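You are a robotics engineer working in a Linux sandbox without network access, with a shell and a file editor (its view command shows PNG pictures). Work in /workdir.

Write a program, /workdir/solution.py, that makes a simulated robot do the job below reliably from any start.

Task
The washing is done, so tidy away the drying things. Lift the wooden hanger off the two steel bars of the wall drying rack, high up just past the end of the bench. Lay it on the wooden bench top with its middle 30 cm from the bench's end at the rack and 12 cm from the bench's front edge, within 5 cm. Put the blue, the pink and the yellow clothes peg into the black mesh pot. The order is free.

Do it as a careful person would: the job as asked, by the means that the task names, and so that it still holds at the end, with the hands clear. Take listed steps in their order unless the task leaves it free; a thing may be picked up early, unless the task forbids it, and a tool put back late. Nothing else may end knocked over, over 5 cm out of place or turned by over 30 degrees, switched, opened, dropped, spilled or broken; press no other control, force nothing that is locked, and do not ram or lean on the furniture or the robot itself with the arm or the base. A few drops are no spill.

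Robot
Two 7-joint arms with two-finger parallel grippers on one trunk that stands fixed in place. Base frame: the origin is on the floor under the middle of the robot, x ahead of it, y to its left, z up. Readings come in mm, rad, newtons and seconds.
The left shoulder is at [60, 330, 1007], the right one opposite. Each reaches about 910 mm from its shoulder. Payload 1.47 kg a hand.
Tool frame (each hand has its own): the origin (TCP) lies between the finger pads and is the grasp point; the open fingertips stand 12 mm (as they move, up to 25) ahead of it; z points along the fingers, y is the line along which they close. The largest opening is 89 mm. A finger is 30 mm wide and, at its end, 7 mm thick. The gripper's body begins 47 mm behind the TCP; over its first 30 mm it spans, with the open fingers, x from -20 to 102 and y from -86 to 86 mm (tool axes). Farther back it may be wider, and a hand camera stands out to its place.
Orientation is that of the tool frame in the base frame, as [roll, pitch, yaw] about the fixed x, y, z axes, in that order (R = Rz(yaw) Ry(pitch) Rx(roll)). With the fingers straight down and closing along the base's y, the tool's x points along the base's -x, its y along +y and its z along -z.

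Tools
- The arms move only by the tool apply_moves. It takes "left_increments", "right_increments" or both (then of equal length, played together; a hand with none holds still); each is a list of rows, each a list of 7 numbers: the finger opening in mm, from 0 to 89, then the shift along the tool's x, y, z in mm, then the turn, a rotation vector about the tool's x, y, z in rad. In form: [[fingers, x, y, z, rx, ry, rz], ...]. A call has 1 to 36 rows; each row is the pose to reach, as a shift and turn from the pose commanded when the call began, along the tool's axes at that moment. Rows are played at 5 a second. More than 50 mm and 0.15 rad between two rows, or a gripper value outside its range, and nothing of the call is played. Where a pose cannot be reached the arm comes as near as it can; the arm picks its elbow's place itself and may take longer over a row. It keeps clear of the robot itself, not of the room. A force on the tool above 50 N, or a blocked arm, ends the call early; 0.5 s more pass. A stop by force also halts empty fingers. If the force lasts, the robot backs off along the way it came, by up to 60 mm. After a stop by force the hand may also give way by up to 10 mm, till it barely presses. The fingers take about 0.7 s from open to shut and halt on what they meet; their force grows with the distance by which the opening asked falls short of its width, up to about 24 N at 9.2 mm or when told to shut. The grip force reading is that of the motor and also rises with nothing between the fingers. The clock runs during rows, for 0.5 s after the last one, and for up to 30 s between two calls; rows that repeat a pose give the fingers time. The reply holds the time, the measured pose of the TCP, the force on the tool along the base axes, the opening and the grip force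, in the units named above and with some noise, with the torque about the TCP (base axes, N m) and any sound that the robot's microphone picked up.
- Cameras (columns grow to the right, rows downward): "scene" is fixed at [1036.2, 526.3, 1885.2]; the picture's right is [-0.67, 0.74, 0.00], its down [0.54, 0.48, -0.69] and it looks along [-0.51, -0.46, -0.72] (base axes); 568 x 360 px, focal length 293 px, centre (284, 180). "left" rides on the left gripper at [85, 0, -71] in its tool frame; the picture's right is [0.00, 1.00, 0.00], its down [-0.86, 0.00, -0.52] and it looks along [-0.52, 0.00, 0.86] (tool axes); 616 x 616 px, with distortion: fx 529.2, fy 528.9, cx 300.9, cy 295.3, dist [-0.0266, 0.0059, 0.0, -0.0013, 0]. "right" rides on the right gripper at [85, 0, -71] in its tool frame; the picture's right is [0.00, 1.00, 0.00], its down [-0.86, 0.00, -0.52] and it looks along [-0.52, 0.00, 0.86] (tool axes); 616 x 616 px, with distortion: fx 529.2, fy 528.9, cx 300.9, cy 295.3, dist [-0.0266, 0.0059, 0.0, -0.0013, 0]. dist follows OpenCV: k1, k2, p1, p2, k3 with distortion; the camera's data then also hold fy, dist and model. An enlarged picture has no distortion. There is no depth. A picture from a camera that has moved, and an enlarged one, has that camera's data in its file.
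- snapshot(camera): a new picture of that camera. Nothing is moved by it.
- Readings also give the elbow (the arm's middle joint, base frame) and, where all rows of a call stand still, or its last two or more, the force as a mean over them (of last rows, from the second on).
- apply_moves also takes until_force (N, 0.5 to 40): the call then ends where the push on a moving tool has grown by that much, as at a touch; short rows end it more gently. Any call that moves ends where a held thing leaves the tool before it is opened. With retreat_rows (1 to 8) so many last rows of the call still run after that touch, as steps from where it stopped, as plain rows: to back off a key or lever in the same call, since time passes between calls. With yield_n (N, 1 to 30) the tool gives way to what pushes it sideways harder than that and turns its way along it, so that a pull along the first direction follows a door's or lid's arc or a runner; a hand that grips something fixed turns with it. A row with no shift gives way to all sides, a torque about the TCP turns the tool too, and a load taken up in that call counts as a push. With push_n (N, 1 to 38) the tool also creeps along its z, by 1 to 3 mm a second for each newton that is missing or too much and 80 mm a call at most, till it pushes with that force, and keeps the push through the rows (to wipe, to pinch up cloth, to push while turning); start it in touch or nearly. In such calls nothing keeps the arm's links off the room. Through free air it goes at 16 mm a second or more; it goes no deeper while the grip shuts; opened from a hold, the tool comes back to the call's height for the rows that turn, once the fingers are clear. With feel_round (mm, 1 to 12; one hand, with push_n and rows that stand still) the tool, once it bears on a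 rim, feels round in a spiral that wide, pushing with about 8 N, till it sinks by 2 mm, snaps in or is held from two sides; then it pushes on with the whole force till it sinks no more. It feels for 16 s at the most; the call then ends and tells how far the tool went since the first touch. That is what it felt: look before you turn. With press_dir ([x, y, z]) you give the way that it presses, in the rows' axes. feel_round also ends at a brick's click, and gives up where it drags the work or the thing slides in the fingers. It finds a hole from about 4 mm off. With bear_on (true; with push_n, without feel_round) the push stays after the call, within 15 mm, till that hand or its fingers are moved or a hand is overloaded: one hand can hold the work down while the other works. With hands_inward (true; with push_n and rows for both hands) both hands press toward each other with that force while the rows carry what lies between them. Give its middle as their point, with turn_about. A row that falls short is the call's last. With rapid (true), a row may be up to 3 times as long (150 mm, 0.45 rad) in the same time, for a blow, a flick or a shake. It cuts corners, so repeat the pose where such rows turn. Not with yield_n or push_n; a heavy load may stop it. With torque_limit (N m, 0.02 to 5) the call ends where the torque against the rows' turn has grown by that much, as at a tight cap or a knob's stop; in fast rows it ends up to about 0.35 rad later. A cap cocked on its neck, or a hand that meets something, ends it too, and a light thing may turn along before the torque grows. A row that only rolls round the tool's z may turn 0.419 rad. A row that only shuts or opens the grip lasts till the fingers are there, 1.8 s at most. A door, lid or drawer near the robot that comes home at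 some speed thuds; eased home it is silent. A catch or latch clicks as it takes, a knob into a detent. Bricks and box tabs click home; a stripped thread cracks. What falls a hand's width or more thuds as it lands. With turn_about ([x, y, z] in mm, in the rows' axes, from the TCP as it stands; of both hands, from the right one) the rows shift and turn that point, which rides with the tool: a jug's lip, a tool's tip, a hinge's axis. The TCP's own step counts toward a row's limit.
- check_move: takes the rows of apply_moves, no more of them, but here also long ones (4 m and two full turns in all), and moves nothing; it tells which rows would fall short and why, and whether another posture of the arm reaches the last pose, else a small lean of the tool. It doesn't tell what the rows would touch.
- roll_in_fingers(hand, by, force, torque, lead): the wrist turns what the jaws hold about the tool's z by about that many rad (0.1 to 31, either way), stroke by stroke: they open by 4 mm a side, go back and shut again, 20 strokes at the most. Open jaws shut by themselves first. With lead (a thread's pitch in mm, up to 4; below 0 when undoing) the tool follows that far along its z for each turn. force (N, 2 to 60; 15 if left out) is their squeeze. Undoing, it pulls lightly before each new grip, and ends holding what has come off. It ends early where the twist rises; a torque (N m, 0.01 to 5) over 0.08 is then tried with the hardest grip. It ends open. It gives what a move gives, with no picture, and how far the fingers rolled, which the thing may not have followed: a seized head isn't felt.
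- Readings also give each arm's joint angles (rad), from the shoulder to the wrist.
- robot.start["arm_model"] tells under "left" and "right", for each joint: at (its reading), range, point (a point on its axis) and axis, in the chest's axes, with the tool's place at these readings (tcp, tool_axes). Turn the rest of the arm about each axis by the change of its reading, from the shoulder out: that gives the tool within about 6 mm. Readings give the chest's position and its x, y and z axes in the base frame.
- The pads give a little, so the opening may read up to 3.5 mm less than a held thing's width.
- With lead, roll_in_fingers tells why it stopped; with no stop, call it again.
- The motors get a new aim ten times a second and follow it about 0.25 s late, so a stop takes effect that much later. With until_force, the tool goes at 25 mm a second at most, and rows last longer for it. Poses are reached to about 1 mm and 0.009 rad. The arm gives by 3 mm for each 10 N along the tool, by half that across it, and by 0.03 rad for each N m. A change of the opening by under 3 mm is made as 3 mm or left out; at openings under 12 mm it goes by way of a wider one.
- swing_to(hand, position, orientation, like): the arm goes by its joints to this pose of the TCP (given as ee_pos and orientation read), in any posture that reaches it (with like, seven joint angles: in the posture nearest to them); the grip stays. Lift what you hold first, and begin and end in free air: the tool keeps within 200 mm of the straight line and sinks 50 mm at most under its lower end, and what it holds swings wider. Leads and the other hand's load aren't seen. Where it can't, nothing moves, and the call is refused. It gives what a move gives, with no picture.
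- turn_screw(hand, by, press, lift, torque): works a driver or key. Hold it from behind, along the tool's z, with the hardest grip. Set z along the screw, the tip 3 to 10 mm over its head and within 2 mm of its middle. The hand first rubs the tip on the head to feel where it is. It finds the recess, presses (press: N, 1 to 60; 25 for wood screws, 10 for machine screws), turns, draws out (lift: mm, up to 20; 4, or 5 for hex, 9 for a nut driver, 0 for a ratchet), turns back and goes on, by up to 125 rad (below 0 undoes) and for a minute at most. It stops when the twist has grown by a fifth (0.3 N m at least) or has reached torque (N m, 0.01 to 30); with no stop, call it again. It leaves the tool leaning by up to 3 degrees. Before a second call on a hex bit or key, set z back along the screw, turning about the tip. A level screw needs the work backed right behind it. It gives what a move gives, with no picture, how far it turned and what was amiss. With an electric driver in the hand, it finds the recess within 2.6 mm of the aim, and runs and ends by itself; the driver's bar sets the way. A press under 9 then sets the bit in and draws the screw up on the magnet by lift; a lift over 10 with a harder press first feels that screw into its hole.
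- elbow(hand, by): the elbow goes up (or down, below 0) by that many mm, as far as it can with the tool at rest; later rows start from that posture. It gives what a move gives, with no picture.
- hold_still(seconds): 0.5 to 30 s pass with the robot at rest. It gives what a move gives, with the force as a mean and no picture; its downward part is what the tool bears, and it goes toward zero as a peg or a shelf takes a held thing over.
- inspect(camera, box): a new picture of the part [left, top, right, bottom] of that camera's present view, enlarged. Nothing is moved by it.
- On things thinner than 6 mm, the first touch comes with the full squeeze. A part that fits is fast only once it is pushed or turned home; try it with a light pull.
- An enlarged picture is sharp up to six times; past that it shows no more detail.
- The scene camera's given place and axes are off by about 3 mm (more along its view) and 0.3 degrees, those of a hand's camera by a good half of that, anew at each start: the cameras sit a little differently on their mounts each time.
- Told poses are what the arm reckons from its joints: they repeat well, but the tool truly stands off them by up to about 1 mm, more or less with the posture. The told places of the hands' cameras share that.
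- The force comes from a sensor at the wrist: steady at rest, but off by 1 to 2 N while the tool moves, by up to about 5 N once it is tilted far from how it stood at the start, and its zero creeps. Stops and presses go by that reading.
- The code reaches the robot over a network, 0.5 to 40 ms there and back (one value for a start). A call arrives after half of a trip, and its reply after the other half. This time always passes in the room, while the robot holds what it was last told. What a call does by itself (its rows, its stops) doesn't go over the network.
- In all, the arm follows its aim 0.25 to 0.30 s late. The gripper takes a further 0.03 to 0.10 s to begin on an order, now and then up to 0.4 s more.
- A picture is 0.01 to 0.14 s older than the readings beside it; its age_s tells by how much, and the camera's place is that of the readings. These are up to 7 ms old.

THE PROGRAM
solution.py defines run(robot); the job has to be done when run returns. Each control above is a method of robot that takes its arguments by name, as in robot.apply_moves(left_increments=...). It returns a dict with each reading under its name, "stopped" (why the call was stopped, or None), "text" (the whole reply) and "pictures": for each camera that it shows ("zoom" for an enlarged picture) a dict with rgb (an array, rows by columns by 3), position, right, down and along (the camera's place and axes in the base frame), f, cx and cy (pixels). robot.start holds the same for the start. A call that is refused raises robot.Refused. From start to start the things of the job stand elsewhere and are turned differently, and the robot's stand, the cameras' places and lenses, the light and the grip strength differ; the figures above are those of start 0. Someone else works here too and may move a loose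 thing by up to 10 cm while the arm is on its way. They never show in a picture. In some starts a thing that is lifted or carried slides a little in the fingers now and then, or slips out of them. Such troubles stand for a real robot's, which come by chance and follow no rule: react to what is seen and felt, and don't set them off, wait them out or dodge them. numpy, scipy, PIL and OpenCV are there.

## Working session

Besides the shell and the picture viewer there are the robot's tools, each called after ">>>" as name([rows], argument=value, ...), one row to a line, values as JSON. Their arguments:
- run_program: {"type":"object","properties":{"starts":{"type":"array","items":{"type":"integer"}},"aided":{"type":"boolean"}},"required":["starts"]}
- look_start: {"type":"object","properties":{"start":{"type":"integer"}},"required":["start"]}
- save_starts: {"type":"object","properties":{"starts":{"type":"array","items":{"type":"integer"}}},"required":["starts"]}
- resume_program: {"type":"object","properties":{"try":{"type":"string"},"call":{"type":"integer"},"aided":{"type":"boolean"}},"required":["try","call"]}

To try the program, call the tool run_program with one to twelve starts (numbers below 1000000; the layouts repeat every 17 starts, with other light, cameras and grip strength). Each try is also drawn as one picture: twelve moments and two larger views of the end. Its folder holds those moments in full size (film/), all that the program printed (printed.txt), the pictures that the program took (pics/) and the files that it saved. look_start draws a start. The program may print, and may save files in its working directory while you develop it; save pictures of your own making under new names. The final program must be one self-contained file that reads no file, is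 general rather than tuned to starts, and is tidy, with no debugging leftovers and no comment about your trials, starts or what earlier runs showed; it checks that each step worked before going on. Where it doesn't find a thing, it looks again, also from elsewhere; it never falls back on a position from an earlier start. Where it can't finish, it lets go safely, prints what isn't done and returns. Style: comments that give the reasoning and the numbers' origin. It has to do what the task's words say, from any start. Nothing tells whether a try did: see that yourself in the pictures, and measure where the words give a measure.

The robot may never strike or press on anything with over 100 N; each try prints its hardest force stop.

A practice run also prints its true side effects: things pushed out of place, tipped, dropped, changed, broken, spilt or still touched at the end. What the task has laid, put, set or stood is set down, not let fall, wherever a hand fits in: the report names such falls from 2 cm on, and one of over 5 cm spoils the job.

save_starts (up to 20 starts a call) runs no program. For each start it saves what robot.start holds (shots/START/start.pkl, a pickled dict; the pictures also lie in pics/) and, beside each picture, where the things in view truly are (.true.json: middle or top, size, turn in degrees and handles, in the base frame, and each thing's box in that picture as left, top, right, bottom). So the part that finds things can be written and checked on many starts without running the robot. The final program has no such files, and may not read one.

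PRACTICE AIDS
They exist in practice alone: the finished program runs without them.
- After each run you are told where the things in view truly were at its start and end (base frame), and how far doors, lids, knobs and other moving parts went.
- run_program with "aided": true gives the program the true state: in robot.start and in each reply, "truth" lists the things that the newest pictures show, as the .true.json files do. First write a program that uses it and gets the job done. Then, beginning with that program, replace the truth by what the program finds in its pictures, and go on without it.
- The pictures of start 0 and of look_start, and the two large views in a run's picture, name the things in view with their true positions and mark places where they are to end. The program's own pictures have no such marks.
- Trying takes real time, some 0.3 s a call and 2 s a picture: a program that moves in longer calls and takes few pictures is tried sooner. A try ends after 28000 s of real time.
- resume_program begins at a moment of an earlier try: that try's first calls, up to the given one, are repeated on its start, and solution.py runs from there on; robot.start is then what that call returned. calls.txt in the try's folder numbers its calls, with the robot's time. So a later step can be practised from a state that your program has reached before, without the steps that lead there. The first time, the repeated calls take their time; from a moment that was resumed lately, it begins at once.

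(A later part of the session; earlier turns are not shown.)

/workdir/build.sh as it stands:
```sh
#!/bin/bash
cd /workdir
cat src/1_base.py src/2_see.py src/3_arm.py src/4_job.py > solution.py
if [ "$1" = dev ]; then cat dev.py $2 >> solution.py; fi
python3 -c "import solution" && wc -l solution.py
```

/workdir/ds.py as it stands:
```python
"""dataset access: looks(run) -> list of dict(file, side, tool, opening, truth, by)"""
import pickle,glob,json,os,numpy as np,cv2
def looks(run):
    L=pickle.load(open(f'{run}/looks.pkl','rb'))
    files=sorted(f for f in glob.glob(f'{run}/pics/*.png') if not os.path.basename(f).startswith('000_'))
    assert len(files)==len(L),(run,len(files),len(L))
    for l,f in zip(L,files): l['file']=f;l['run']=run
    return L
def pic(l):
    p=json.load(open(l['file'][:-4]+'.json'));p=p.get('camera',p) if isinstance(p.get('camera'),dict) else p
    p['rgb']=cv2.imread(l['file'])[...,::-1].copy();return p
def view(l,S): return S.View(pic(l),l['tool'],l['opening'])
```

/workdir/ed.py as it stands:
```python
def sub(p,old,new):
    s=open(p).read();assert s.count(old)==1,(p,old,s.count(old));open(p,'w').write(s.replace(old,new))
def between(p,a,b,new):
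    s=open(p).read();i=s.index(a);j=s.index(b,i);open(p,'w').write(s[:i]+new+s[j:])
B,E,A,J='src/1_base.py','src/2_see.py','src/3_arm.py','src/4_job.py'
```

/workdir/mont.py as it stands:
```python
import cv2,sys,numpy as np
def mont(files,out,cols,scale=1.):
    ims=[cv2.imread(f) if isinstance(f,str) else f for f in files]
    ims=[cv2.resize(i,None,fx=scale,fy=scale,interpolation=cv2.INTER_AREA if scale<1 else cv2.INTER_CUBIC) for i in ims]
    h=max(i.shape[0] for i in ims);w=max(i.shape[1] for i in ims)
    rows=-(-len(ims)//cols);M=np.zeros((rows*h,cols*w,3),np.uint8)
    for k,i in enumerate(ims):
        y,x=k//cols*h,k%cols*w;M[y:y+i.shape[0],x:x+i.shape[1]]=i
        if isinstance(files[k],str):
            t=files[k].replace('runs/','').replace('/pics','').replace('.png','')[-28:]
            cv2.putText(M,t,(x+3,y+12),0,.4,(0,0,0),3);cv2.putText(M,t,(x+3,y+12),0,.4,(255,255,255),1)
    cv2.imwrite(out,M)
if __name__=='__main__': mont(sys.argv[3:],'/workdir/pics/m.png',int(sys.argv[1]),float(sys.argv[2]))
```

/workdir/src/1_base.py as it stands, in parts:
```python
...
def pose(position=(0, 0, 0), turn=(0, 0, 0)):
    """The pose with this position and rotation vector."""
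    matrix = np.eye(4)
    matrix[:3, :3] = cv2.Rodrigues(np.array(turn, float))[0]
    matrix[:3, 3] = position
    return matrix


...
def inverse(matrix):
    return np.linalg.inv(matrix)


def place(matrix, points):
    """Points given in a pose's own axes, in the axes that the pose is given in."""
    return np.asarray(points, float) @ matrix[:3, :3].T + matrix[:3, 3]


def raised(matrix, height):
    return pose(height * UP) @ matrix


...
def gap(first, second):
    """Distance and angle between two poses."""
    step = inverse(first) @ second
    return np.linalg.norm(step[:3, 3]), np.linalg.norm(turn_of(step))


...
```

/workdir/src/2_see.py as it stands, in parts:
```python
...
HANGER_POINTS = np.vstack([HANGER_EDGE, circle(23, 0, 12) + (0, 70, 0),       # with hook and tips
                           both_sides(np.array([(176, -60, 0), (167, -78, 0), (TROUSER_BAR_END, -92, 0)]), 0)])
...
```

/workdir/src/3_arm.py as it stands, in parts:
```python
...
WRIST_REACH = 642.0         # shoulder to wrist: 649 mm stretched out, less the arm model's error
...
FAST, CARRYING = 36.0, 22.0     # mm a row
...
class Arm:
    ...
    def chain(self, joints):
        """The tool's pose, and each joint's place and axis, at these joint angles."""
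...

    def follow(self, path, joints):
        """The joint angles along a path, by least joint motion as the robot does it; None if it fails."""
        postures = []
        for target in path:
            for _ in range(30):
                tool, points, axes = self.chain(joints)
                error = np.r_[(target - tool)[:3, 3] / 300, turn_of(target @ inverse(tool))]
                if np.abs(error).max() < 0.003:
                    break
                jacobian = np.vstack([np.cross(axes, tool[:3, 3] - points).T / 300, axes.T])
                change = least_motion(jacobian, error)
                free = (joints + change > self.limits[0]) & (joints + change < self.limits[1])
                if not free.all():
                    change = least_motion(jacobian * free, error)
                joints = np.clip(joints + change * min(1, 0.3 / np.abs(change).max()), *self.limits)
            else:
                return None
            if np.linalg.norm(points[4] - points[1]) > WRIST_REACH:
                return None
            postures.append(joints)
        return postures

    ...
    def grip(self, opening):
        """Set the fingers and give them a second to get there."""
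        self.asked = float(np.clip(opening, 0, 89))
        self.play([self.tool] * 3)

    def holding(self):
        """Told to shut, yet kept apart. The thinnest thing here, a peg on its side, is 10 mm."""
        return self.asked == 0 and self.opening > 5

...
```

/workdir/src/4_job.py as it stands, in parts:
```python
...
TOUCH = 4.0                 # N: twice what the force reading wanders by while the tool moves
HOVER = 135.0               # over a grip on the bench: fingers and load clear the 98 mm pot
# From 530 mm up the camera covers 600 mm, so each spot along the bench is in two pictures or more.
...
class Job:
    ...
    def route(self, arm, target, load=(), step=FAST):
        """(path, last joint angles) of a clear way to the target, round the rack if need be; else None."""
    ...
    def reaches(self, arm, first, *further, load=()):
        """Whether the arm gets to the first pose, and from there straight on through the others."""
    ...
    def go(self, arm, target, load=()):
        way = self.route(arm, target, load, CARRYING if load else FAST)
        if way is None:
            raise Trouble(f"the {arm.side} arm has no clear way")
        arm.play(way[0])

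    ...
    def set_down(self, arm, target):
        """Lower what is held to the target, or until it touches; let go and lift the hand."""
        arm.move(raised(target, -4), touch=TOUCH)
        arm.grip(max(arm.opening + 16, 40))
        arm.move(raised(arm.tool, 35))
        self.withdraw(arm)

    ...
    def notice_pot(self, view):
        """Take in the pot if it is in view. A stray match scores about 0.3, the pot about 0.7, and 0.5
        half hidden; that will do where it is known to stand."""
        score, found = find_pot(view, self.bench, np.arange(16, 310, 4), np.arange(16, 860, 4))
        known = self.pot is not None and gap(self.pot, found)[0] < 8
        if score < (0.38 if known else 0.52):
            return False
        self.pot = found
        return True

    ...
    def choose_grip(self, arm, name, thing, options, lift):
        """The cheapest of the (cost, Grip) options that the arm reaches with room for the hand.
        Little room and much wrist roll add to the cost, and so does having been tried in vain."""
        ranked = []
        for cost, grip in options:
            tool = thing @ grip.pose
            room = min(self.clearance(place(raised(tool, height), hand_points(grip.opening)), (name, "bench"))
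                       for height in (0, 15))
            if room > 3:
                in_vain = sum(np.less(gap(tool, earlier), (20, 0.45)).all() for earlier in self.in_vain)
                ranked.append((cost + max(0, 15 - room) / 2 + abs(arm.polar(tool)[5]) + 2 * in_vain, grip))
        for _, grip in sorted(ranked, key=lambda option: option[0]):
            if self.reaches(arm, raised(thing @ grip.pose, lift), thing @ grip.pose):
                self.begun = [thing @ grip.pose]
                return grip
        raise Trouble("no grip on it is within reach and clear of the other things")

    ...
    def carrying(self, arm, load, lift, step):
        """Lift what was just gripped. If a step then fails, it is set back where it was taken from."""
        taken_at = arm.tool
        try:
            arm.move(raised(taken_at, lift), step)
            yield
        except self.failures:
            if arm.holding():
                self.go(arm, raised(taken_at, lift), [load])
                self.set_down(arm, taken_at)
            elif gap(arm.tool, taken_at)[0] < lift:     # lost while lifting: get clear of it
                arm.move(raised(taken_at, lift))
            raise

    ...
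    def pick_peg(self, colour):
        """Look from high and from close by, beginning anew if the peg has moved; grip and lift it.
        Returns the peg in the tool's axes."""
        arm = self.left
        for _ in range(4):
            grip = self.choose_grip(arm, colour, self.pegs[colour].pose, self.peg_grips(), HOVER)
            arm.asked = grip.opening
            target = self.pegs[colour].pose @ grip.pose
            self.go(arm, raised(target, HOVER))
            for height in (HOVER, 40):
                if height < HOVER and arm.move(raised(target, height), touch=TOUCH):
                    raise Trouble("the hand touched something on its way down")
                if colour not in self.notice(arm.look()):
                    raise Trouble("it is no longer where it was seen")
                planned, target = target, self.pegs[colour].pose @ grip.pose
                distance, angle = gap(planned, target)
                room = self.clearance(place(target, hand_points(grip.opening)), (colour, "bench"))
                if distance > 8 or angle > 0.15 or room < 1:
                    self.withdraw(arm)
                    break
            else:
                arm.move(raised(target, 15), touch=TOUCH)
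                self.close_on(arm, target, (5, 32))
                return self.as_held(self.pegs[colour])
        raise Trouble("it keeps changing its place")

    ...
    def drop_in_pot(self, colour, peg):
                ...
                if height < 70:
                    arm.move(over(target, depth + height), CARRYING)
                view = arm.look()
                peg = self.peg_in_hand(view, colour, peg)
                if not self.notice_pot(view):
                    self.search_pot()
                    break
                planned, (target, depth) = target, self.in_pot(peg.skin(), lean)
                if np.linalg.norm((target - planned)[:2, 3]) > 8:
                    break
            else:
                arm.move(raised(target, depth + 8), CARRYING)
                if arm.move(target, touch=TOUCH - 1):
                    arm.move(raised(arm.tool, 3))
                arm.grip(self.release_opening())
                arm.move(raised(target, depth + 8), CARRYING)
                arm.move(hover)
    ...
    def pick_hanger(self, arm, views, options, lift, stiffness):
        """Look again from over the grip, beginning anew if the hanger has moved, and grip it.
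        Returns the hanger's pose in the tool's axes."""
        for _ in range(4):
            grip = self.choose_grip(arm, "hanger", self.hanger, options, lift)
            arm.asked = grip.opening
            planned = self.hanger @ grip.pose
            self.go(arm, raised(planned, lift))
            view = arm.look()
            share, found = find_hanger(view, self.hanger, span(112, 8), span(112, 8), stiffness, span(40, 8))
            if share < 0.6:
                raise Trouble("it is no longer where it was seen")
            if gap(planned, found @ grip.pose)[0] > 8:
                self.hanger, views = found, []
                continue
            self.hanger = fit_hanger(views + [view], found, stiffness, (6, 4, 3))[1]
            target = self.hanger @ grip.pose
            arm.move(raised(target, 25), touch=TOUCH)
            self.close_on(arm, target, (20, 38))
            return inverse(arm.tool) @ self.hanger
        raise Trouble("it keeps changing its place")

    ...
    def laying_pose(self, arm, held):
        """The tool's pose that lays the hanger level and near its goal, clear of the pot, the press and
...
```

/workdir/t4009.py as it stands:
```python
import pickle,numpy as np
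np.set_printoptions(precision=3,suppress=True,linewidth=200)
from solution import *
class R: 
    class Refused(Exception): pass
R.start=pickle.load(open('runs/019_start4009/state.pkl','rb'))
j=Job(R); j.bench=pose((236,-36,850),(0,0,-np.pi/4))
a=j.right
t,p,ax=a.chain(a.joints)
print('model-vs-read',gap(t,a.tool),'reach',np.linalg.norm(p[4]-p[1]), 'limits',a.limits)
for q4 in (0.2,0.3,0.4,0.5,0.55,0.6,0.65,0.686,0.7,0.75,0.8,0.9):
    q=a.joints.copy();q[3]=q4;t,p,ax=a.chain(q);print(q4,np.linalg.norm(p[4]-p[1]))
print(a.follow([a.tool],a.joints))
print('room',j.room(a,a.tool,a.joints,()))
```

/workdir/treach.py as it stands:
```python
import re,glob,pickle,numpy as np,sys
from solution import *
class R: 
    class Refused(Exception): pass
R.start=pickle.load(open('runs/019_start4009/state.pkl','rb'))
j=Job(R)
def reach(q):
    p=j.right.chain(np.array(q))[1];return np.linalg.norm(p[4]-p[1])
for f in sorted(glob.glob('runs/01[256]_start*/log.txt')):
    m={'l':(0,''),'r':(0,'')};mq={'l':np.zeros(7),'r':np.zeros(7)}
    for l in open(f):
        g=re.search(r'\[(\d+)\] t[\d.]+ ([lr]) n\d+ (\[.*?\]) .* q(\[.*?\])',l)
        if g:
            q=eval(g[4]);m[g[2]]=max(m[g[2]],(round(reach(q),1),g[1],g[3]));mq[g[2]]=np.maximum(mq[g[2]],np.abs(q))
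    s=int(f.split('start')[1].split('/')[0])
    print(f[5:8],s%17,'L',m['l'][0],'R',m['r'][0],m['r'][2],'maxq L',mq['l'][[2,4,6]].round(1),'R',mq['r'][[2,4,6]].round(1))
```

```bash
cd /workdir && python3 - <<'E'
from ed import *
sub(A, '''    def follow(self, path, joints):
        """The joint angles along a path, by least joint motion as the robot does it; None if it fails."""
        postures = []
''', '''    def follow(self, path, joints):
        """The joint angles along a path, by least joint motion as the robot does it; None if it fails."""
        points, postures = self.chain(self.joints)[1], []
        reach = max(WRIST_REACH, np.linalg.norm(points[4] - points[1]) + 3)     # it may begin at full stretch
''')
sub(A, "points[1]) > WRIST_REACH:", "points[1]) > reach:")
sub(J, '''        Little room and much wrist roll add to the cost, and so does having been tried in vain."""
''', '''        Little room and much wrist roll add to the cost, and so does having been tried in vain.
        There has to be reach to spare, as a closer look may still shift the grip."""
''')
sub(J, '''            if self.reaches(arm, raised(thing @ grip.pose, lift), thing @ grip.pose):
                self.begun = [thing @ grip.pose]
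''', '''            tool = thing @ grip.pose
            if self.reaches(arm, raised(tool, lift), raised(tool, lift + SHIFT), tool):
                self.begun = [tool]
''')
sub(J, '''            if arm.holding():
                self.go(arm, raised(taken_at, lift), [load])
                self.set_down(arm, taken_at)
''', '''            if arm.holding():
                self.begun = [taken_at]
                if np.linalg.norm((arm.tool - taken_at)[:2, 3]) > SHIFT:
                    self.go(arm, raised(taken_at, lift), [load])
                self.set_down(arm, taken_at)
''')
sub(J, '''HOVER = 135.0 ''', '''SHIFT = 8.0                 # two looks at a thing agree better than this, unless it has been moved
HOVER = 135.0 ''')
sub(J, "gap(self.pot, found)[0] < 8", "gap(self.pot, found)[0] < SHIFT")
sub(J, "if distance > 8 or angle", "if distance > SHIFT or angle")
sub(J, "[:2, 3]) > 8:", "[:2, 3]) > SHIFT:")
sub(J, "found @ grip.pose)[0] > 8:", "found @ grip.pose)[0] > SHIFT:")
E
./build.sh; python3 t4009.py | tail -2; cat dry.py | head -80; grep -h "choose_grip hanger" runs/01[256]_start*/log.txt | sed 's/.*rot//' | cut -c1-24 | sort | uniq -c
```

```text
1209 solution.py
[array([-0.054, -0.262,  0.328,  0.686, -0.475,  2.107,  0.162])]
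room 50.277498880152365
import sys,pickle,time,glob
exec(''.join(open(f).read() for f in sorted(glob.glob('src/*.py'))))
from cstat import truth,corner
np.set_printoptions(precision=2,suppress=True,linewidth=200)
class R:
    class Refused(Exception): pass
def play(self,path,touch=None):
    q=self.follow(path,self.joints)
    if q is None: raise Trouble('short')
    qs=np.array([self.joints]+q);self.jump=max(getattr(self,'jump',0),np.abs(np.diff(qs,axis=0)).max())
    self.joints=q[-1];self.tool=path[-1];self.opening=self.asked if self.asked else 24;return False
Arm.play=play
def mk(s):
    r=R();r.start=pickle.load(open(f'shots/{s}/start.pkl','rb'));return Job(r)
def reach(a): p=a.chain(a.joints)[1];return round(np.linalg.norm(p[4]-p[1]))
if __name__=='__main__':
 Arm.look=lambda s:None
 for s in map(int,sys.argv[1:]):
  j=mk(s);T=truth(s);t0=time.time();L,Rt=j.left,j.right;o=f'{s:2d}'
  try:
    o+=f' views{len(j.sweep(SURVEY))}';j.bench=pose(corner(s)+850*UP,(0,0,-np.pi/4));j.park(Rt)
    j.pot=pose([t for t in T if t['name']=='pen pot'][0]['centre'][:2]+[850])
    j.pegs={c:Peg(pose(t['centre'][:2]+[850],(0,0,np.radians(t['yaw']))),PEG_FLAT) for c,t in zip(COLOURS,[t for t in T if t['name']=='clothes peg'])}
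    for c in COLOURS:
        G=j.peg_grips();g=j.choose_grip(L,c,j.pegs[c].pose,G,HOVER);cost=[k for k,x in G if x is g][0];p=j.pegs.pop(c);t=p.pose@g.pose
        j.go(L,raised(t,HOVER));L.move(t);L.opening=24;L.asked=0;L.move(raised(t,HOVER))
        ol=PEG_FLAT.points[:PEG_FLAT.count]*(1.07,1.1,1);load=place(inverse(g.pose),np.vstack([ol,ol*(1,1,0)]))
        for lean in (0,10,20,30,40):
            tg,d=j.in_pot(load,lean)
            if j.reaches(L,raised(tg,d+70),tg,load=[load]):break
        else: o+=' POTFAIL'
        j.go(L,raised(tg,d+70),[load]);j.look_down(j.pot[:3,3],300);o+=f' [c{cost:.0f} l{lean} d{d}]'
    j.park(L);v=j.bench@pose(RACK_MIDDLE+(-150,-15,95))@pointing(13,60);j.go(Rt,j.in_lane(Rt.tool));Rt.tool=j.in_lane(v);Rt.joints=Rt.follow([Rt.tool]*3,np.array(ELBOW_BACK))[-1];j.go(Rt,v);o+=f' look r{reach(Rt)} {Rt.joints}'
    H=j.hanger=j.bench@pose((334.5,-153,594),(np.radians(-9.7),0,0));G=j.hanger_grips(47,12);g=j.choose_grip(Rt,'hanger',H,G,40);cost=[k for k,x in G if x is g][0]
    t=H@g.pose;Rt.asked=54;j.go(Rt,raised(t,40));o+=f' grip c{cost:.1f} r{reach(Rt)}';Rt.move(t);o+=f' room{j.clearance(Rt.links(Rt.joints))-55:.0f}';Rt.move(raised(t,40));j.hanger=None;held=inverse(g.pose)
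    o+=f' load{j.room(Rt,Rt.tool,Rt.joints,[place(held,HANGER_POINTS)]):.0f}'
    lp=j.laying_pose(Rt,held);e=inverse(j.bench)@lp@held;o+=f' lay {e[:3,3].round()} {np.degrees(heading(e)):.0f}'
    j.go(Rt,raised(lp,HOVER),[place(held,HANGER_POINTS)]);Rt.move(lp);o+=f' q6 {Rt.joints[5]:.2f}';j.hanger=lp@held;Rt.asked=54;j.withdraw(Rt);j.park(Rt);o+=f' views{len(j.sweep(SURVEY+WIDER_SURVEY))}'
  except Trouble as e: o+=f' TROUBLE {e}'
  print(o,f'jump {L.jump:.2f} {getattr(Rt,"jump",0):.2f} t{time.time()-t0:.0f}')
      9 [180. -47.  27.], 54)  (
     22 [180. -54.  27.], 54)  (
```

```bash
cd /workdir && sed -i 's/PEG_FLAT.points\[:PEG_FLAT.count\]/PEG_FLAT.inside/' dry.py && nproc && for s in $(seq 0 16); do echo $s; done | xargs -P 4 -n 1 python3 dry.py | sort -n | sed 's/look r\([0-9]*\) \[[^]]*\]/look r\1/' | cut -c1-200; for f in runs/01[256]_start*/log.txt; do s=${f#*start}; s=${s%/*}; echo -n "$((s%17)):$(grep -h 'choose_grip hanger' $f | sed 's/.*rot\[180. -//' | cut -c1-2 | head -1) "; done
```

```text
2
 0 views4 [c0 l0 d34] [c0 l0 d34] [c0 l0 d34] look r625 grip c0.9 r611 room43 load40 lay [120. 300.  10.] 90 q6 0.68 views9 jump 0.19 0.18 t7
 1 views4 [c0 l10 d30] [c0 l10 d24] [c0 l10 d24] look r636 grip c0.9 r621 room43 load40 lay [120. 300.  10.] 90 q6 0.49 views9 jump 0.19 0.18 t8
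 2 views4 [c0 l0 d34] [c0 l0 d34] [c3 l10 d44] look r625 grip c0.9 r611 room43 load40 lay [120. 300.  10.] 90 q6 0.68 views9 jump 0.26 0.18 t7
 3 views4 [c1 l20 d28] [c0 l20 d26] [c3 l20 d44] look r625 grip c0.9 r611 room43 load40 lay [120. 300.  10.] 66 q6 0.25 views9 jump 0.44 0.66 t8
 4 views4 [c0 l10 d24] [c1 l10 d36] [c0 l10 d30] look r625 grip c0.9 r611 room43 load40 lay [120. 300.  10.] 72 q6 0.38 views9 jump 0.19 0.46 t8
 5 views4 [c0 l10 d24] [c11 l10 d44] [c0 l10 d30] look r636 grip c0.9 r621 room43 load40 lay [120. 300.  10.] 90 q6 0.49 views9 jump 0.19 0.18 t10
 6 views4 [c0 l10 d30] [c0 l10 d24] [c0 l10 d30] look r616 grip c0.0 r631 room58 load40 lay [120. 300.  10.] 90 q6 0.54 views9 jump 0.19 0.21 t7
 7 views4 [c0 l20 d26] [c0 l20 d26] [c0 l20 d26] look r617 grip c0.0 r631 room58 load40 lay [120. 300.  10.] 84 q6 0.43 views9 jump 0.19 0.21 t7
 8 views4 [c0 l30 d26] [c0 l30 d26] [c0 l30 d26] look r625 grip c0.9 r611 room43 load40 lay [120. 300.  10.] 90 q6 0.68 views9 jump 0.19 0.18 t8
 9 views4 [c0 l10 d30] [c0 l10 d24] [c1 l10 d36] look r617 grip c0.0 r632 room58 load40 lay [120. 300.  10.] 84 q6 0.43 views9 jump 0.24 0.21 t7
10 views4 [c0 l10 d30] [c0 l10 d30] [c3 l10 d44] look r625 grip c0.9 r611 room43 load40 lay [120. 300.  10.] 72 q6 0.38 views9 jump 0.19 0.46 t7
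11 views4 [c0 l10 d30] [c0 l10 d30] [c0 l10 d24] look r625 grip c0.9 r611 room43 load40 lay [120. 300.  10.] 78 q6 0.48 views9 jump 0.19 0.30 t8
12 views4 [c0 l0 d34] [c0 l0 d34] [c0 l0 d34] look r625 grip c0.9 r611 room43 load40 lay [120. 300.  10.] 90 q6 0.68 views9 jump 0.19 0.18 t8
13 views4 [c0 l0 d34] [c0 l0 d34] [c0 l0 d34] look r617 grip c0.0 r632 room58 load40 lay [120. 300.  10.] 90 q6 0.54 views9 jump 0.19 0.21 t7
14 views4 [c0 l0 d34] [c0 l0 d34] [c1 l0 d32] look r617 grip c0.0 r632 room58 load40 lay [120. 300.  10.] 90 q6 0.54 views9 jump 0.19 0.21 t7
15 views4 [c0 l0 d34] [c1 l10 d36] [c0 l0 d34] look r625 grip c0.9 r611 room43 load40 lay [120. 300.  10.] 90 q6 0.68 views9 jump 0.19 0.18 t6
16 views4 [c0 l10 d24] [c1 l10 d36] [c0 l10 d30] look r608 grip c0.0 r631 room58 load40 lay [120. 300.  10.] 90 q6 0.64 views9 jump 0.19 0.21 t3
11:54 12:54 13:47 14:54 15:54 16:47 8:54 8:54 12:54 13:47 14:47 15:54 16:47 0:54 1:54 2:47 3:54 4:54 5:54 8:54 9:47 10:54 11:54 16:47 0:54 1:54 2:54 3:54 4:54 5:54 6:47 
```

```bash
cd /workdir && cat >> t4009.py <<'E'
held=inverse(a.tool)@pose((361,-381,1483),(0,0,-np.pi/4))@pose(turn=(np.radians(-9.7),0,0))
j.pot=pose((697,307,850));a.asked=0
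lp=j.laying_pose(a,held);print('laying',(inverse(j.bench)@lp@held)[:3,3], 'route rows',len(j.route(a,raised(lp,HOVER),[place(held,HANGER_POINTS)],CARRYING)[0]))
E
python3 t4009.py | tail -1; ./build.sh dev; python3 -c "
print([(s,s%17) for s in range(5000,5017)])"
```

```text
laying [120.   300.     7.07] route rows 42
1274 solution.py
[(5000, 2), (5001, 3), (5002, 4), (5003, 5), (5004, 6), (5005, 7), (5006, 8), (5007, 9), (5008, 10), (5009, 11), (5010, 12), (5011, 13), (5012, 14), (5013, 15), (5014, 16), (5015, 0), (5016, 1)]
```

>>> run_program(starts=[4009,5004,5005,5007,5011,5014])

```text
start 4009: the program ran to its end; ended at 193 s after 98 calls; force stops 0; side effects: none; picture: runs/020_start4009/film.png
truly, at the start (base frame, mm): clothes peg middle [459.0, 81.0, 855.0], turned -43.0 degrees; pen pot middle [697.0, 307.0, 899.0], turned -43.0 degrees; clothes peg middle [480.0, 169.0, 855.0], turned 27.0 degrees; clothes peg middle [701.0, 135.0, 855.0], turned 92.0 degrees; wooden hanger middle [361.0, -381.0, 1444.0], turned -45.0 degrees; folding bench right end top [541.0, 95.0, 850.0], turned -135.0 degrees; press heat dial middle [602.0, -274.0, 920.0], turned to 0.0 degrees (shut 0.0, open 210.0); press plug middle [786.0, -546.0, 1000.0], turned -135.0 degrees; press cord middle [759.0, -516.0, 883.0]
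truly, at the end (base frame, mm): clothes peg middle [697.0, 307.0, 859.0], turned -18.0 degrees; pen pot middle [697.0, 307.0, 899.0], turned -43.0 degrees; clothes peg middle [697.0, 315.0, 870.0], turned -12.0 degrees; clothes peg middle [694.0, 292.0, 874.0], turned 170.0 degrees; wooden hanger middle [535.0, 91.0, 856.0], turned 46.0 degrees; folding bench right end top [541.0, 95.0, 850.0], turned -135.0 degrees; press heat dial middle [602.0, -274.0, 920.0], turned to 0.0 degrees (shut 0.0, open 210.0); press plug middle [786.0, -546.0, 1000.0], turned -135.0 degrees
truly, parts that move: press heat dial turns from 0 (shut) to 210 (open) degrees: 0 at the start, 0 to 0 on the way, 0 at the end; press head turns from 0 (shut) to 62 (open) degrees: 61.9 at the start, 61.9 to 61.9 on the way, 61.9 at the end; brushes drawer slides from 0 (shut) to 336 (open) mm: 0 at the start, 0 to 0 on the way, 0 at the end
Done: the pegs are in the pot, and the hanger lies 6 mm from its goal.

start 5004: the program ran to its end; ended at 198 s after 101 calls; force stops 0; side effects: none; picture: runs/020_start5004/film.png
truly, at the start (base frame, mm): clothes peg middle [675.0, 145.0, 855.0], turned 177.0 degrees; pen pot middle [739.0, 244.0, 899.0], turned -8.0 degrees; clothes peg middle [564.0, 183.0, 855.0], turned 67.0 degrees; clothes peg middle [423.0, 1.0, 855.0], turned -137.0 degrees; wooden hanger middle [361.0, -381.0, 1444.0], turned -45.0 degrees; folding bench right end top [541.0, 95.0, 850.0], turned -135.0 degrees; press heat dial middle [602.0, -274.0, 920.0], turned to 0.0 degrees (shut 0.0, open 210.0); press plug middle [786.0, -546.0, 1000.0], turned -135.0 degrees; press cord middle [759.0, -516.0, 883.0]
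truly, at the end (base frame, mm): clothes peg middle [743.0, 243.0, 870.0], turned 138.0 degrees; pen pot middle [739.0, 244.0, 899.0], turned -8.0 degrees; clothes peg middle [741.0, 250.0, 881.0], turned -34.0 degrees; clothes peg middle [737.0, 246.0, 859.0], turned 178.0 degrees; wooden hanger middle [536.0, 87.0, 856.0], turned 46.0 degrees; folding bench right end top [541.0, 95.0, 850.0], turned -135.0 degrees; press heat dial middle [602.0, -274.0, 920.0], turned to 0.0 degrees (shut 0.0, open 210.0); press cord middle [759.0, -516.0, 883.0]; press plug middle [786.0, -546.0, 1000.0], turned -135.0 degrees
truly, parts that move: press heat dial turns from 0 (shut) to 210 (open) degrees: 0 at the start, 0 to 0 on the way, 0 at the end; press head turns from 0 (shut) to 62 (open) degrees: 61.9 at the start, 61.9 to 61.9 on the way, 61.9 at the end; brushes drawer slides from 0 (shut) to 336 (open) mm: 0 at the start, 0 to 0 on the way, 0 at the end
Done: the pegs are in the pot, and the hanger lies 6 mm from its goal.

start 5005: the program ran to its end; ended at 226 s after 117 calls; force stops 0; side effects: none; picture: runs/020_start5005/film.png
truly, at the start (base frame, mm): clothes peg middle [570.0, 24.0, 855.0], turned -53.0 degrees; pen pot middle [754.0, 197.0, 899.0], turned -88.0 degrees; clothes peg middle [605.0, 260.0, 855.0], turned 78.0 degrees; clothes peg middle [407.0, 36.0, 855.0], turned 94.0 degrees; wooden hanger middle [361.0, -381.0, 1444.0], turned -45.0 degrees; folding bench right end top [541.0, 95.0, 850.0], turned -135.0 degrees; press heat dial middle [602.0, -274.0, 920.0], turned to 0.0 degrees (shut 0.0, open 210.0); press cord middle [759.0, -516.0, 883.0]
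truly, at the end (base frame, mm): clothes peg middle [754.0, 203.0, 859.0], turned -11.0 degrees; pen pot middle [754.0, 196.0, 899.0], turned -88.0 degrees; clothes peg middle [748.0, 186.0, 865.0], turned -21.0 degrees; clothes peg middle [748.0, 206.0, 876.0], turned 25.0 degrees; wooden hanger middle [535.0, 82.0, 856.0], turned 39.0 degrees; folding bench right end top [541.0, 95.0, 850.0], turned -135.0 degrees; press heat dial middle [602.0, -274.0, 920.0], turned to 0.0 degrees (shut 0.0, open 210.0)
truly, parts that move: press heat dial turns from 0 (shut) to 210 (open) degrees: 0 at the start, 0 to 0 on the way, 0 at the end; brushes drawer slides from 0 (shut) to 336 (open) mm: 0 at the start, 0 to 0 on the way, 0 at the end; press head turns from 0 (shut) to 62 (open) degrees: 61.9 at the start, 61.9 to 61.9 on the way, 61.9 at the end; softener drawer slides from 0 (shut) to 336 (open) mm: 0 at the start, 0 to 0 on the way, 0 at the end
The yellow peg: it is no longer where it was seen.
Done: the pegs are in the pot, and the hanger lies 7 mm from its goal.

start 5007: the program ran to its end; ended at 193 s after 99 calls; force stops 0; side effects: none; picture: runs/020_start5007/film.png
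truly, at the start (base frame, mm): clothes peg middle [697.0, 344.0, 855.0], turned 163.0 degrees; pen pot middle [740.0, 213.0, 899.0], turned 175.0 degrees; clothes peg middle [605.0, 120.0, 855.0], turned -105.0 degrees; clothes peg middle [602.0, 292.0, 855.0], turned 171.0 degrees; wooden hanger middle [361.0, -381.0, 1444.0], turned -45.0 degrees; folding bench right end top [541.0, 95.0, 850.0], turned -135.0 degrees; press heat dial middle [602.0, -274.0, 920.0], turned to 0.0 degrees (shut 0.0, open 210.0); press plug middle [786.0, -546.0, 1000.0], turned -135.0 degrees; press cord middle [759.0, -516.0, 883.0]
truly, at the end (base frame, mm): clothes peg middle [745.0, 221.0, 881.0], turned 165.0 degrees; pen pot middle [740.0, 213.0, 899.0], turned 175.0 degrees; clothes peg middle [735.0, 213.0, 859.0], turned 6.0 degrees; clothes peg middle [737.0, 211.0, 870.0], turned 151.0 degrees; wooden hanger middle [536.0, 89.0, 856.0], turned 39.0 degrees; folding bench right end top [541.0, 95.0, 850.0], turned -135.0 degrees; press heat dial middle [602.0, -274.0, 920.0], turned to 0.0 degrees (shut 0.0, open 210.0); press plug middle [786.0, -546.0, 1000.0], turned -135.0 degrees; press cord middle [759.0, -516.0, 883.0]
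truly, parts that move: press heat dial turns from 0 (shut) to 210 (open) degrees: 0 at the start, 0 to 0 on the way, 0 at the end; press head turns from 0 (shut) to 62 (open) degrees: 61.9 at the start, 61.9 to 61.9 on the way, 61.9 at the end; brushes drawer slides from 0 (shut) to 336 (open) mm: 0 at the start, 0 to 0 on the way, 0 at the end
Done: the pegs are in the pot, and the hanger lies 6 mm from its goal.

start 5011: the program ran to its end; ended at 199 s after 99 calls; force stops 0; side effects: none; picture: runs/020_start5011/film.png
truly, at the start (base frame, mm): clothes peg middle [445.0, 49.0, 855.0], turned -87.0 degrees; pen pot middle [684.0, 337.0, 899.0], turned 58.0 degrees; clothes peg middle [542.0, 35.0, 855.0], turned -8.0 degrees; clothes peg middle [657.0, 189.0, 855.0], turned -4.0 degrees; wooden hanger middle [361.0, -381.0, 1444.0], turned -45.0 degrees; folding bench right end top [541.0, 95.0, 850.0], turned -135.0 degrees; press heat dial middle [602.0, -274.0, 920.0], turned to 0.0 degrees (shut 0.0, open 210.0); press plug middle [786.0, -546.0, 1000.0], turned -135.0 degrees; press cord middle [759.0, -516.0, 883.0]
truly, at the end (base frame, mm): clothes peg middle [677.0, 339.0, 859.0], turned 39.0 degrees; pen pot middle [684.0, 337.0, 899.0], turned 58.0 degrees; clothes peg middle [686.0, 334.0, 871.0], turned -31.0 degrees; clothes peg middle [684.0, 327.0, 881.0], turned 18.0 degrees; wooden hanger middle [538.0, 85.0, 856.0], turned 45.0 degrees; folding bench right end top [541.0, 95.0, 850.0], turned -135.0 degrees; press heat dial middle [602.0, -274.0, 920.0], turned to 0.0 degrees (shut 0.0, open 210.0); press plug middle [786.0, -546.0, 1000.0], turned -135.0 degrees
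truly, parts that move: press heat dial turns from 0 (shut) to 210 (open) degrees: 0 at the start, 0 to 0 on the way, 0 at the end; press head turns from 0 (shut) to 62 (open) degrees: 61.9 at the start, 61.9 to 61.9 on the way, 61.9 at the end; brushes drawer slides from 0 (shut) to 336 (open) mm: 0 at the start, 0 to 0 on the way, 0 at the end
Done: the pegs are in the pot, and the hanger lies 8 mm from its goal.

start 5014: the program ran to its end; ended at 192 s after 99 calls; force stops 0; side effects: none; picture: runs/020_start5014/film.png
truly, at the start (base frame, mm): clothes peg middle [553.0, 156.0, 855.0], turned -56.0 degrees; pen pot middle [727.0, 314.0, 899.0], turned -164.0 degrees; clothes peg middle [576.0, -81.0, 855.0], turned 129.0 degrees; clothes peg middle [490.0, -50.0, 855.0], turned 143.0 degrees; wooden hanger middle [397.0, -416.0, 1444.0], turned -45.0 degrees; folding bench right end top [576.0, 60.0, 850.0], turned -135.0 degrees; press heat dial middle [638.0, -310.0, 920.0], turned to 0.0 degrees (shut 0.0, open 210.0); press head middle [902.0, -237.0, 1138.0], turned to 61.9 degrees (shut 0.0, open 62.0); press plug middle [822.0, -581.0, 1000.0], turned -135.0 degrees; linen press middle [877.0, -212.0, 915.0], turned -135.0 degrees
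truly, at the end (base frame, mm): clothes peg middle [719.0, 312.0, 859.0], turned -56.0 degrees; pen pot middle [727.0, 314.0, 899.0], turned -164.0 degrees; clothes peg middle [730.0, 304.0, 870.0], turned -173.0 degrees; clothes peg middle [729.0, 321.0, 876.0], turned -177.0 degrees; wooden hanger middle [571.0, 51.0, 856.0], turned 46.0 degrees; folding bench right end top [576.0, 60.0, 850.0], turned -135.0 degrees; press heat dial middle [638.0, -310.0, 920.0], turned to 0.0 degrees (shut 0.0, open 210.0)
truly, parts that move: press heat dial turns from 0 (shut) to 210 (open) degrees: 0 at the start, 0 to 0 on the way, 0 at the end; press head turns from 0 (shut) to 62 (open) degrees: 61.9 at the start, 61.9 to 61.9 on the way, 61.9 at the end; brushes drawer slides from 0 (shut) to 336 (open) mm: 0 at the start, 0 to 0 on the way, 0 at the end
Done: the pegs are in the pot, and the hanger lies 6 mm from its goal.
```

```bash
cd /workdir; sed -i "s#glob.glob('runs/01\[256\]_start\*/log.txt')#glob.glob(sys.argv[1]+'_start*/log.txt')#" treach.py && python3 treach.py runs/020; grep -h "choose_grip hanger" runs/020*/log.txt | cut -c1-100; grep -B14 -A3 "no longer" runs/020_start5005/log.txt | cut -c1-170
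```

```text
020 14 L 638.6 R 616.4 [ 245.8 -293.1 1540.2] maxq L [0.5 0.6 1.3] R [0.8 1.8 2.2]
020 6 L 634.2 R 615.7 [ 246.7 -295.9 1540.6] maxq L [0.5 0.6 1.5] R [1.  2.  2.3]
020 7 L 632.6 R 615.6 [ 246.8 -301.  1541.9] maxq L [0.6 0.6 2.3] R [1.6 1.1 1.8]
020 9 L 634.2 R 615.6 [ 249.2 -297.3 1539.9] maxq L [0.5 0.6 1.5] R [2.1 2.2 2.8]
020 13 L 634.7 R 616.3 [ 248.6 -298.5 1540.4] maxq L [0.5 0.6 1.2] R [1.1 1.9 2.2]
020 16 L 635.3 R 610.4 [ 334.7 -377.8 1504.1] maxq L [0.6 0.7 1.3] R [2.7 1.8 2.3]
   choose_grip hanger ([-73.5 -19.4  14.8] rot[180. -54.  27.], 54)  (0.1s)
   choose_grip hanger ([-73.5 -19.4  14.8] rot[180. -54.  27.], 54)  (0.1s)
   choose_grip hanger ([-73.5 -19.4  14.8] rot[180. -54.  27.], 54)  (0.3s)
   choose_grip hanger ([-73.5 -19.4  14.8] rot[180. -54.  27.], 54)  (0.2s)
   choose_grip hanger ([-73.5 -19.4  14.8] rot[180. -54.  27.], 54)  (0.3s)
   choose_grip hanger ([-73.5 -19.4  14.8] rot[180. -54.  27.], 54)  (0.2s)
      [30] snap left
   find_pot (0.82, [755.1 194.9 850. ] rot[  0.    0.  -45.2])  (0.3s)
   colours_in_pot {'blue'}  (0.0s)
>> put_away yellow
   choose_grip yellow ([ 0. -0. 27.] rot[180.   0. 180.], 44.00)  (0.4s)
      [31] t65.2 l n15 [ 407.8   17.4 1012.9] op43.7 F[0.1, -0.1, 0.0] q[0.553, -0.033, 0.175, 1.946, 0.009, 1.229, -0.756] 
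      [32] snap left
   find_peg yellow Peg [407.7  32.6 850. ] rot[ 0.  0. 94.] flat  (0.1s)
   choose_grip yellow ([ 0. -0. 27.] rot[180.   0. 180.], 44.00)  (0.3s)
      [33] t67.1 l n3 [ 408.    33.3 1011.5] op43.7 F[0.0, 0.1, 0.0] q[0.541, -0.066, 0.159, 1.986, 0.014, 1.222, -0.803] 
      [34] snap left
   find_peg yellow Peg [405.6  32.5 850. ] rot[ 0.  0. 94.] flat  (0.1s)
      [35] t72.1 l n5 [405.8  32.5 917.3] op43.7 F[-0.1, 0.0, 0.3] q[0.541, 0.014, 0.173, 2.175, -0.01, 0.955, -0.787] 
      [36] snap left
The yellow peg: it is no longer where it was seen.
>> survey
      [37] t74.0 l n5 [ 405.7   32.9 1009.9] op43.7 F[-0.2, -0.1, 0.1] q[0.534, -0.072, 0.175, 1.995, 0.007, 1.218, -0.801] 
      [38] t77.1 l n12 [ 304.1  -23.9 1275.6] op43.7 F[0.1, -0.1, 0.0] q[0.557, -0.469, 0.304, 1.777, 0.103, 1.271, 0.073] 
```

```bash
cd /workdir && cat t3.py; for s in 5005 5007; do echo == $s; sed -n '/>> move_hanger/,/>> survey/p' runs/020_start$s/log.txt | grep -E " r n|SWING" | cut -c1-150; done; grep -h SWING runs/01[256]*/log.txt runs/020*/log.txt | sed 's/.*q\[/[/' | awk -F, '{print $3}' | sort -n | tr '\n' ' '
```

```text
import ds,solution as S,cv2,numpy as np,sys
from mont import mont
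ims=[];lk=[]
for a in sys.argv[1:]:
    r,n,c=a.split(':');l=[l for l in ds.looks('runs/'+r) if l['n']==int(n)][0];v=ds.view(l,S)
    ims.append(l['file']);lk.append(cv2.cvtColor((v.likeness(c,c!="pot")*255*(.3+.7*v.free)).astype(np.uint8),cv2.COLOR_GRAY2BGR))
mont(ims+lk,'pics/m.png',len(ims),min(1,2.4/len(ims)))
== 5005
      [88] t170.2 r n13 [ 239.1   -6.7 1045. ] op88.9 F[0.3, 0.0, 0.7] q[0.188, -0.517, 0.696, 2.175, 0.33, 1.388, -0.309] 
      [89] t172.9 SWING r n1 [152.3, -163.5, 1539.1] q[0.456, -0.675, 0.354, 1.079, -0.216, 1.745, 0.358] None
      [90] t176.7 r n12 [ 246.8 -301.  1541.9] op88.9 F[-0.8, -0.4, -0.4] q[-0.066, -0.576, 0.412, 1.045, -0.576, 1.84, 0.538] 
      [92] t178.9 r n6 [ 298.9 -338.7 1502.3] op53.8 F[-0.5, 0.0, -0.1] q[0.117, -0.524, 0.176, 1.119, -0.463, 1.82, 0.244] 
      [94] t180.6 r n3 [ 297.8 -339.5 1487. ] op53.8 F[-0.8, -0.2, -0.2] q[0.14, -0.602, 0.154, 1.255, -0.456, 1.758, 0.262] 
      [95] t182.5 r n3 [ 297.8 -337.8 1463.5] op53.8 F[-0.4, 0.1, -0.1] q[0.183, -0.684, 0.138, 1.412, -0.468, 1.7, 0.319] 
      [96] t184.4 r n5 [ 297.9 -337.8 1462.7] op29.6 F[-0.5, 0.3, -0.2] q[0.183, -0.688, 0.136, 1.417, -0.468, 1.698, 0.319] 
      [97] t186.6 r n8 [ 298.1 -338.6 1502.6] op29.6 F[-0.5, -0.2, -1.1] q[0.138, -0.534, 0.171, 1.131, -0.475, 1.812, 0.258] 
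      [99] t192.6 r n24 [ 287.3  -38.1 1299.1] op29.6 F[-0.4, 0.6, -0.3] q[0.754, -0.803, 0.084, 2.107, 0.108, 1.018, -0.164] 
      [100] t196.9 r n19 [ 491.3   21.7 1010.1] op29.6 F[0.0, 0.6, 0.0] q[1.965, -0.323, -1.234, 2.332, 1.009, 0.147, -1.487] 
      [103] t199.0 r n3 [ 489.1   19.  1010.4] op29.6 F[-0.2, 0.5, 0.0] q[2.054, -0.482, -1.272, 2.367, 1.051, 0.003, -1.639] 
      [104] t205.2 r n6 [489.6  19.5 878.8] op29.6 F[-0.7, 0.6, 1.0] q[2.438, -1.105, -1.632, 2.435, 0.756, -0.499, -1.847] stopped in row 5 (right ha
      [105] t206.9 r n5 [490.8  19.1 879. ] op45.2 F[-0.3, 0.4, 0.7] q[2.436, -1.103, -1.632, 2.433, 0.757, -0.494, -1.848] 
      [106] t208.1 r n3 [489.8  18.8 913.5] op45.2 F[-0.1, 0.6, 1.0] q[2.388, -0.96, -1.559, 2.429, 0.85, -0.407, -1.806] 
      [107] t209.6 r n5 [ 489.5   18.6 1010.1] op45.2 F[0.3, 0.4, 1.0] q[2.061, -0.483, -1.272, 2.363, 1.08, -0.009, -1.672] 
== 5007
      [70] t135.6 r n14 [ 235.    -3.8 1045.1] op88.8 F[0.1, -0.2, 0.0] q[0.176, -0.527, 0.714, 2.173, 0.342, 1.389, -0.318] 
      [71] t138.4 SWING r n1 [151.2, -159.9, 1539.3] q[0.457, -0.675, 0.361, 1.082, -0.22, 1.738, 0.36] None
      [72] t142.2 r n12 [ 249.2 -297.3 1539.9] op88.8 F[-0.5, 0.1, 0.0] q[-0.065, -0.571, 0.417, 1.045, -0.572, 1.843, 0.545] 
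      [74] t144.3 r n6 [ 298.8 -338.8 1503.4] op54.0 F[-0.5, 0.1, 0.2] q[0.098, -0.501, 0.194, 1.082, -0.471, 1.848, 0.229] 
      [76] t146.1 r n3 [ 297.1 -338.9 1487.8] op54.0 F[-0.6, 0.1, 0.1] q[0.134, -0.607, 0.152, 1.258, -0.445, 1.749, 0.276] 
      [77] t148.1 r n3 [ 297.6 -338.4 1461.9] op54.0 F[-0.2, 0.2, 0.4] q[0.185, -0.695, 0.133, 1.426, -0.461, 1.691, 0.325] 
      [78] t150.1 r n5 [ 297.6 -338.6 1462.1] op29.6 F[-0.8, 0.2, 0.2] q[0.182, -0.689, 0.134, 1.417, -0.463, 1.698, 0.319] 
      [79] t152.2 r n8 [ 297.2 -338.8 1501.5] op29.6 F[-0.5, -0.1, -0.6] q[0.138, -0.538, 0.168, 1.136, -0.468, 1.812, 0.26] 
      [81] t158.3 r n24 [ 274.9  -41.1 1316.5] op29.6 F[-0.8, -0.3, -0.5] q[0.749, -0.801, 0.096, 2.046, 0.11, 1.082, -0.15] 
      [82] t162.9 r n20 [ 490.9   27.5 1009.9] op29.6 F[-0.6, -0.2, -0.8] q[1.852, -0.195, -1.161, 2.285, 1.201, 0.286, -1.614] 
      [85] t165.2 r n4 [ 489.6   25.9 1010.5] op29.6 F[-0.7, -0.3, -0.9] q[1.986, -0.295, -1.241, 2.29, 1.501, 0.162, -1.976] 
      [86] t171.5 r n6 [490.3  25.6 876.4] op29.6 F[-0.6, -0.1, 0.4] q[2.74, -0.414, -2.093, 2.232, 2.199, 0.286, -2.847] stopped in row 5 (right hand
      [87] t173.3 r n5 [490.3  25.6 876.4] op45.2 F[-0.6, -0.2, 0.0] q[2.74, -0.414, -2.093, 2.232, 2.199, 0.286, -2.847] 
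      [88] t174.5 r n3 [490.9  25.6 911.2] op45.2 F[-0.9, 0.0, -0.2] q[2.615, -0.339, -1.943, 2.246, 2.072, 0.257, -2.653] 
      [89] t176.0 r n5 [ 490.3   25.1 1010.2] op45.2 F[-0.7, -0.1, 0.1] q[1.972, -0.284, -1.237, 2.288, 1.524, 0.178, -1.995] 
 0.295  0.297  0.297  0.3  0.3  0.354  0.361  0.361  0.363  0.363  0.365  0.365  0.37  0.372  0.374  0.38  0.522  0.522  0.524  0.527  0.529  0.531  0.536  0.536  0.536  0.536  0.539  0.539  0.541  0.543  0.543  0.555  0.578  0.581  0.695  0.705  0.723  0.749 
```

```bash
cd /workdir && ./build.sh && python3 t3.py 020_start5005:36:yellow 020_start5005:34:yellow; ls -t pics | head -2
```

```text
1209 solution.py
m.png
a.png
```

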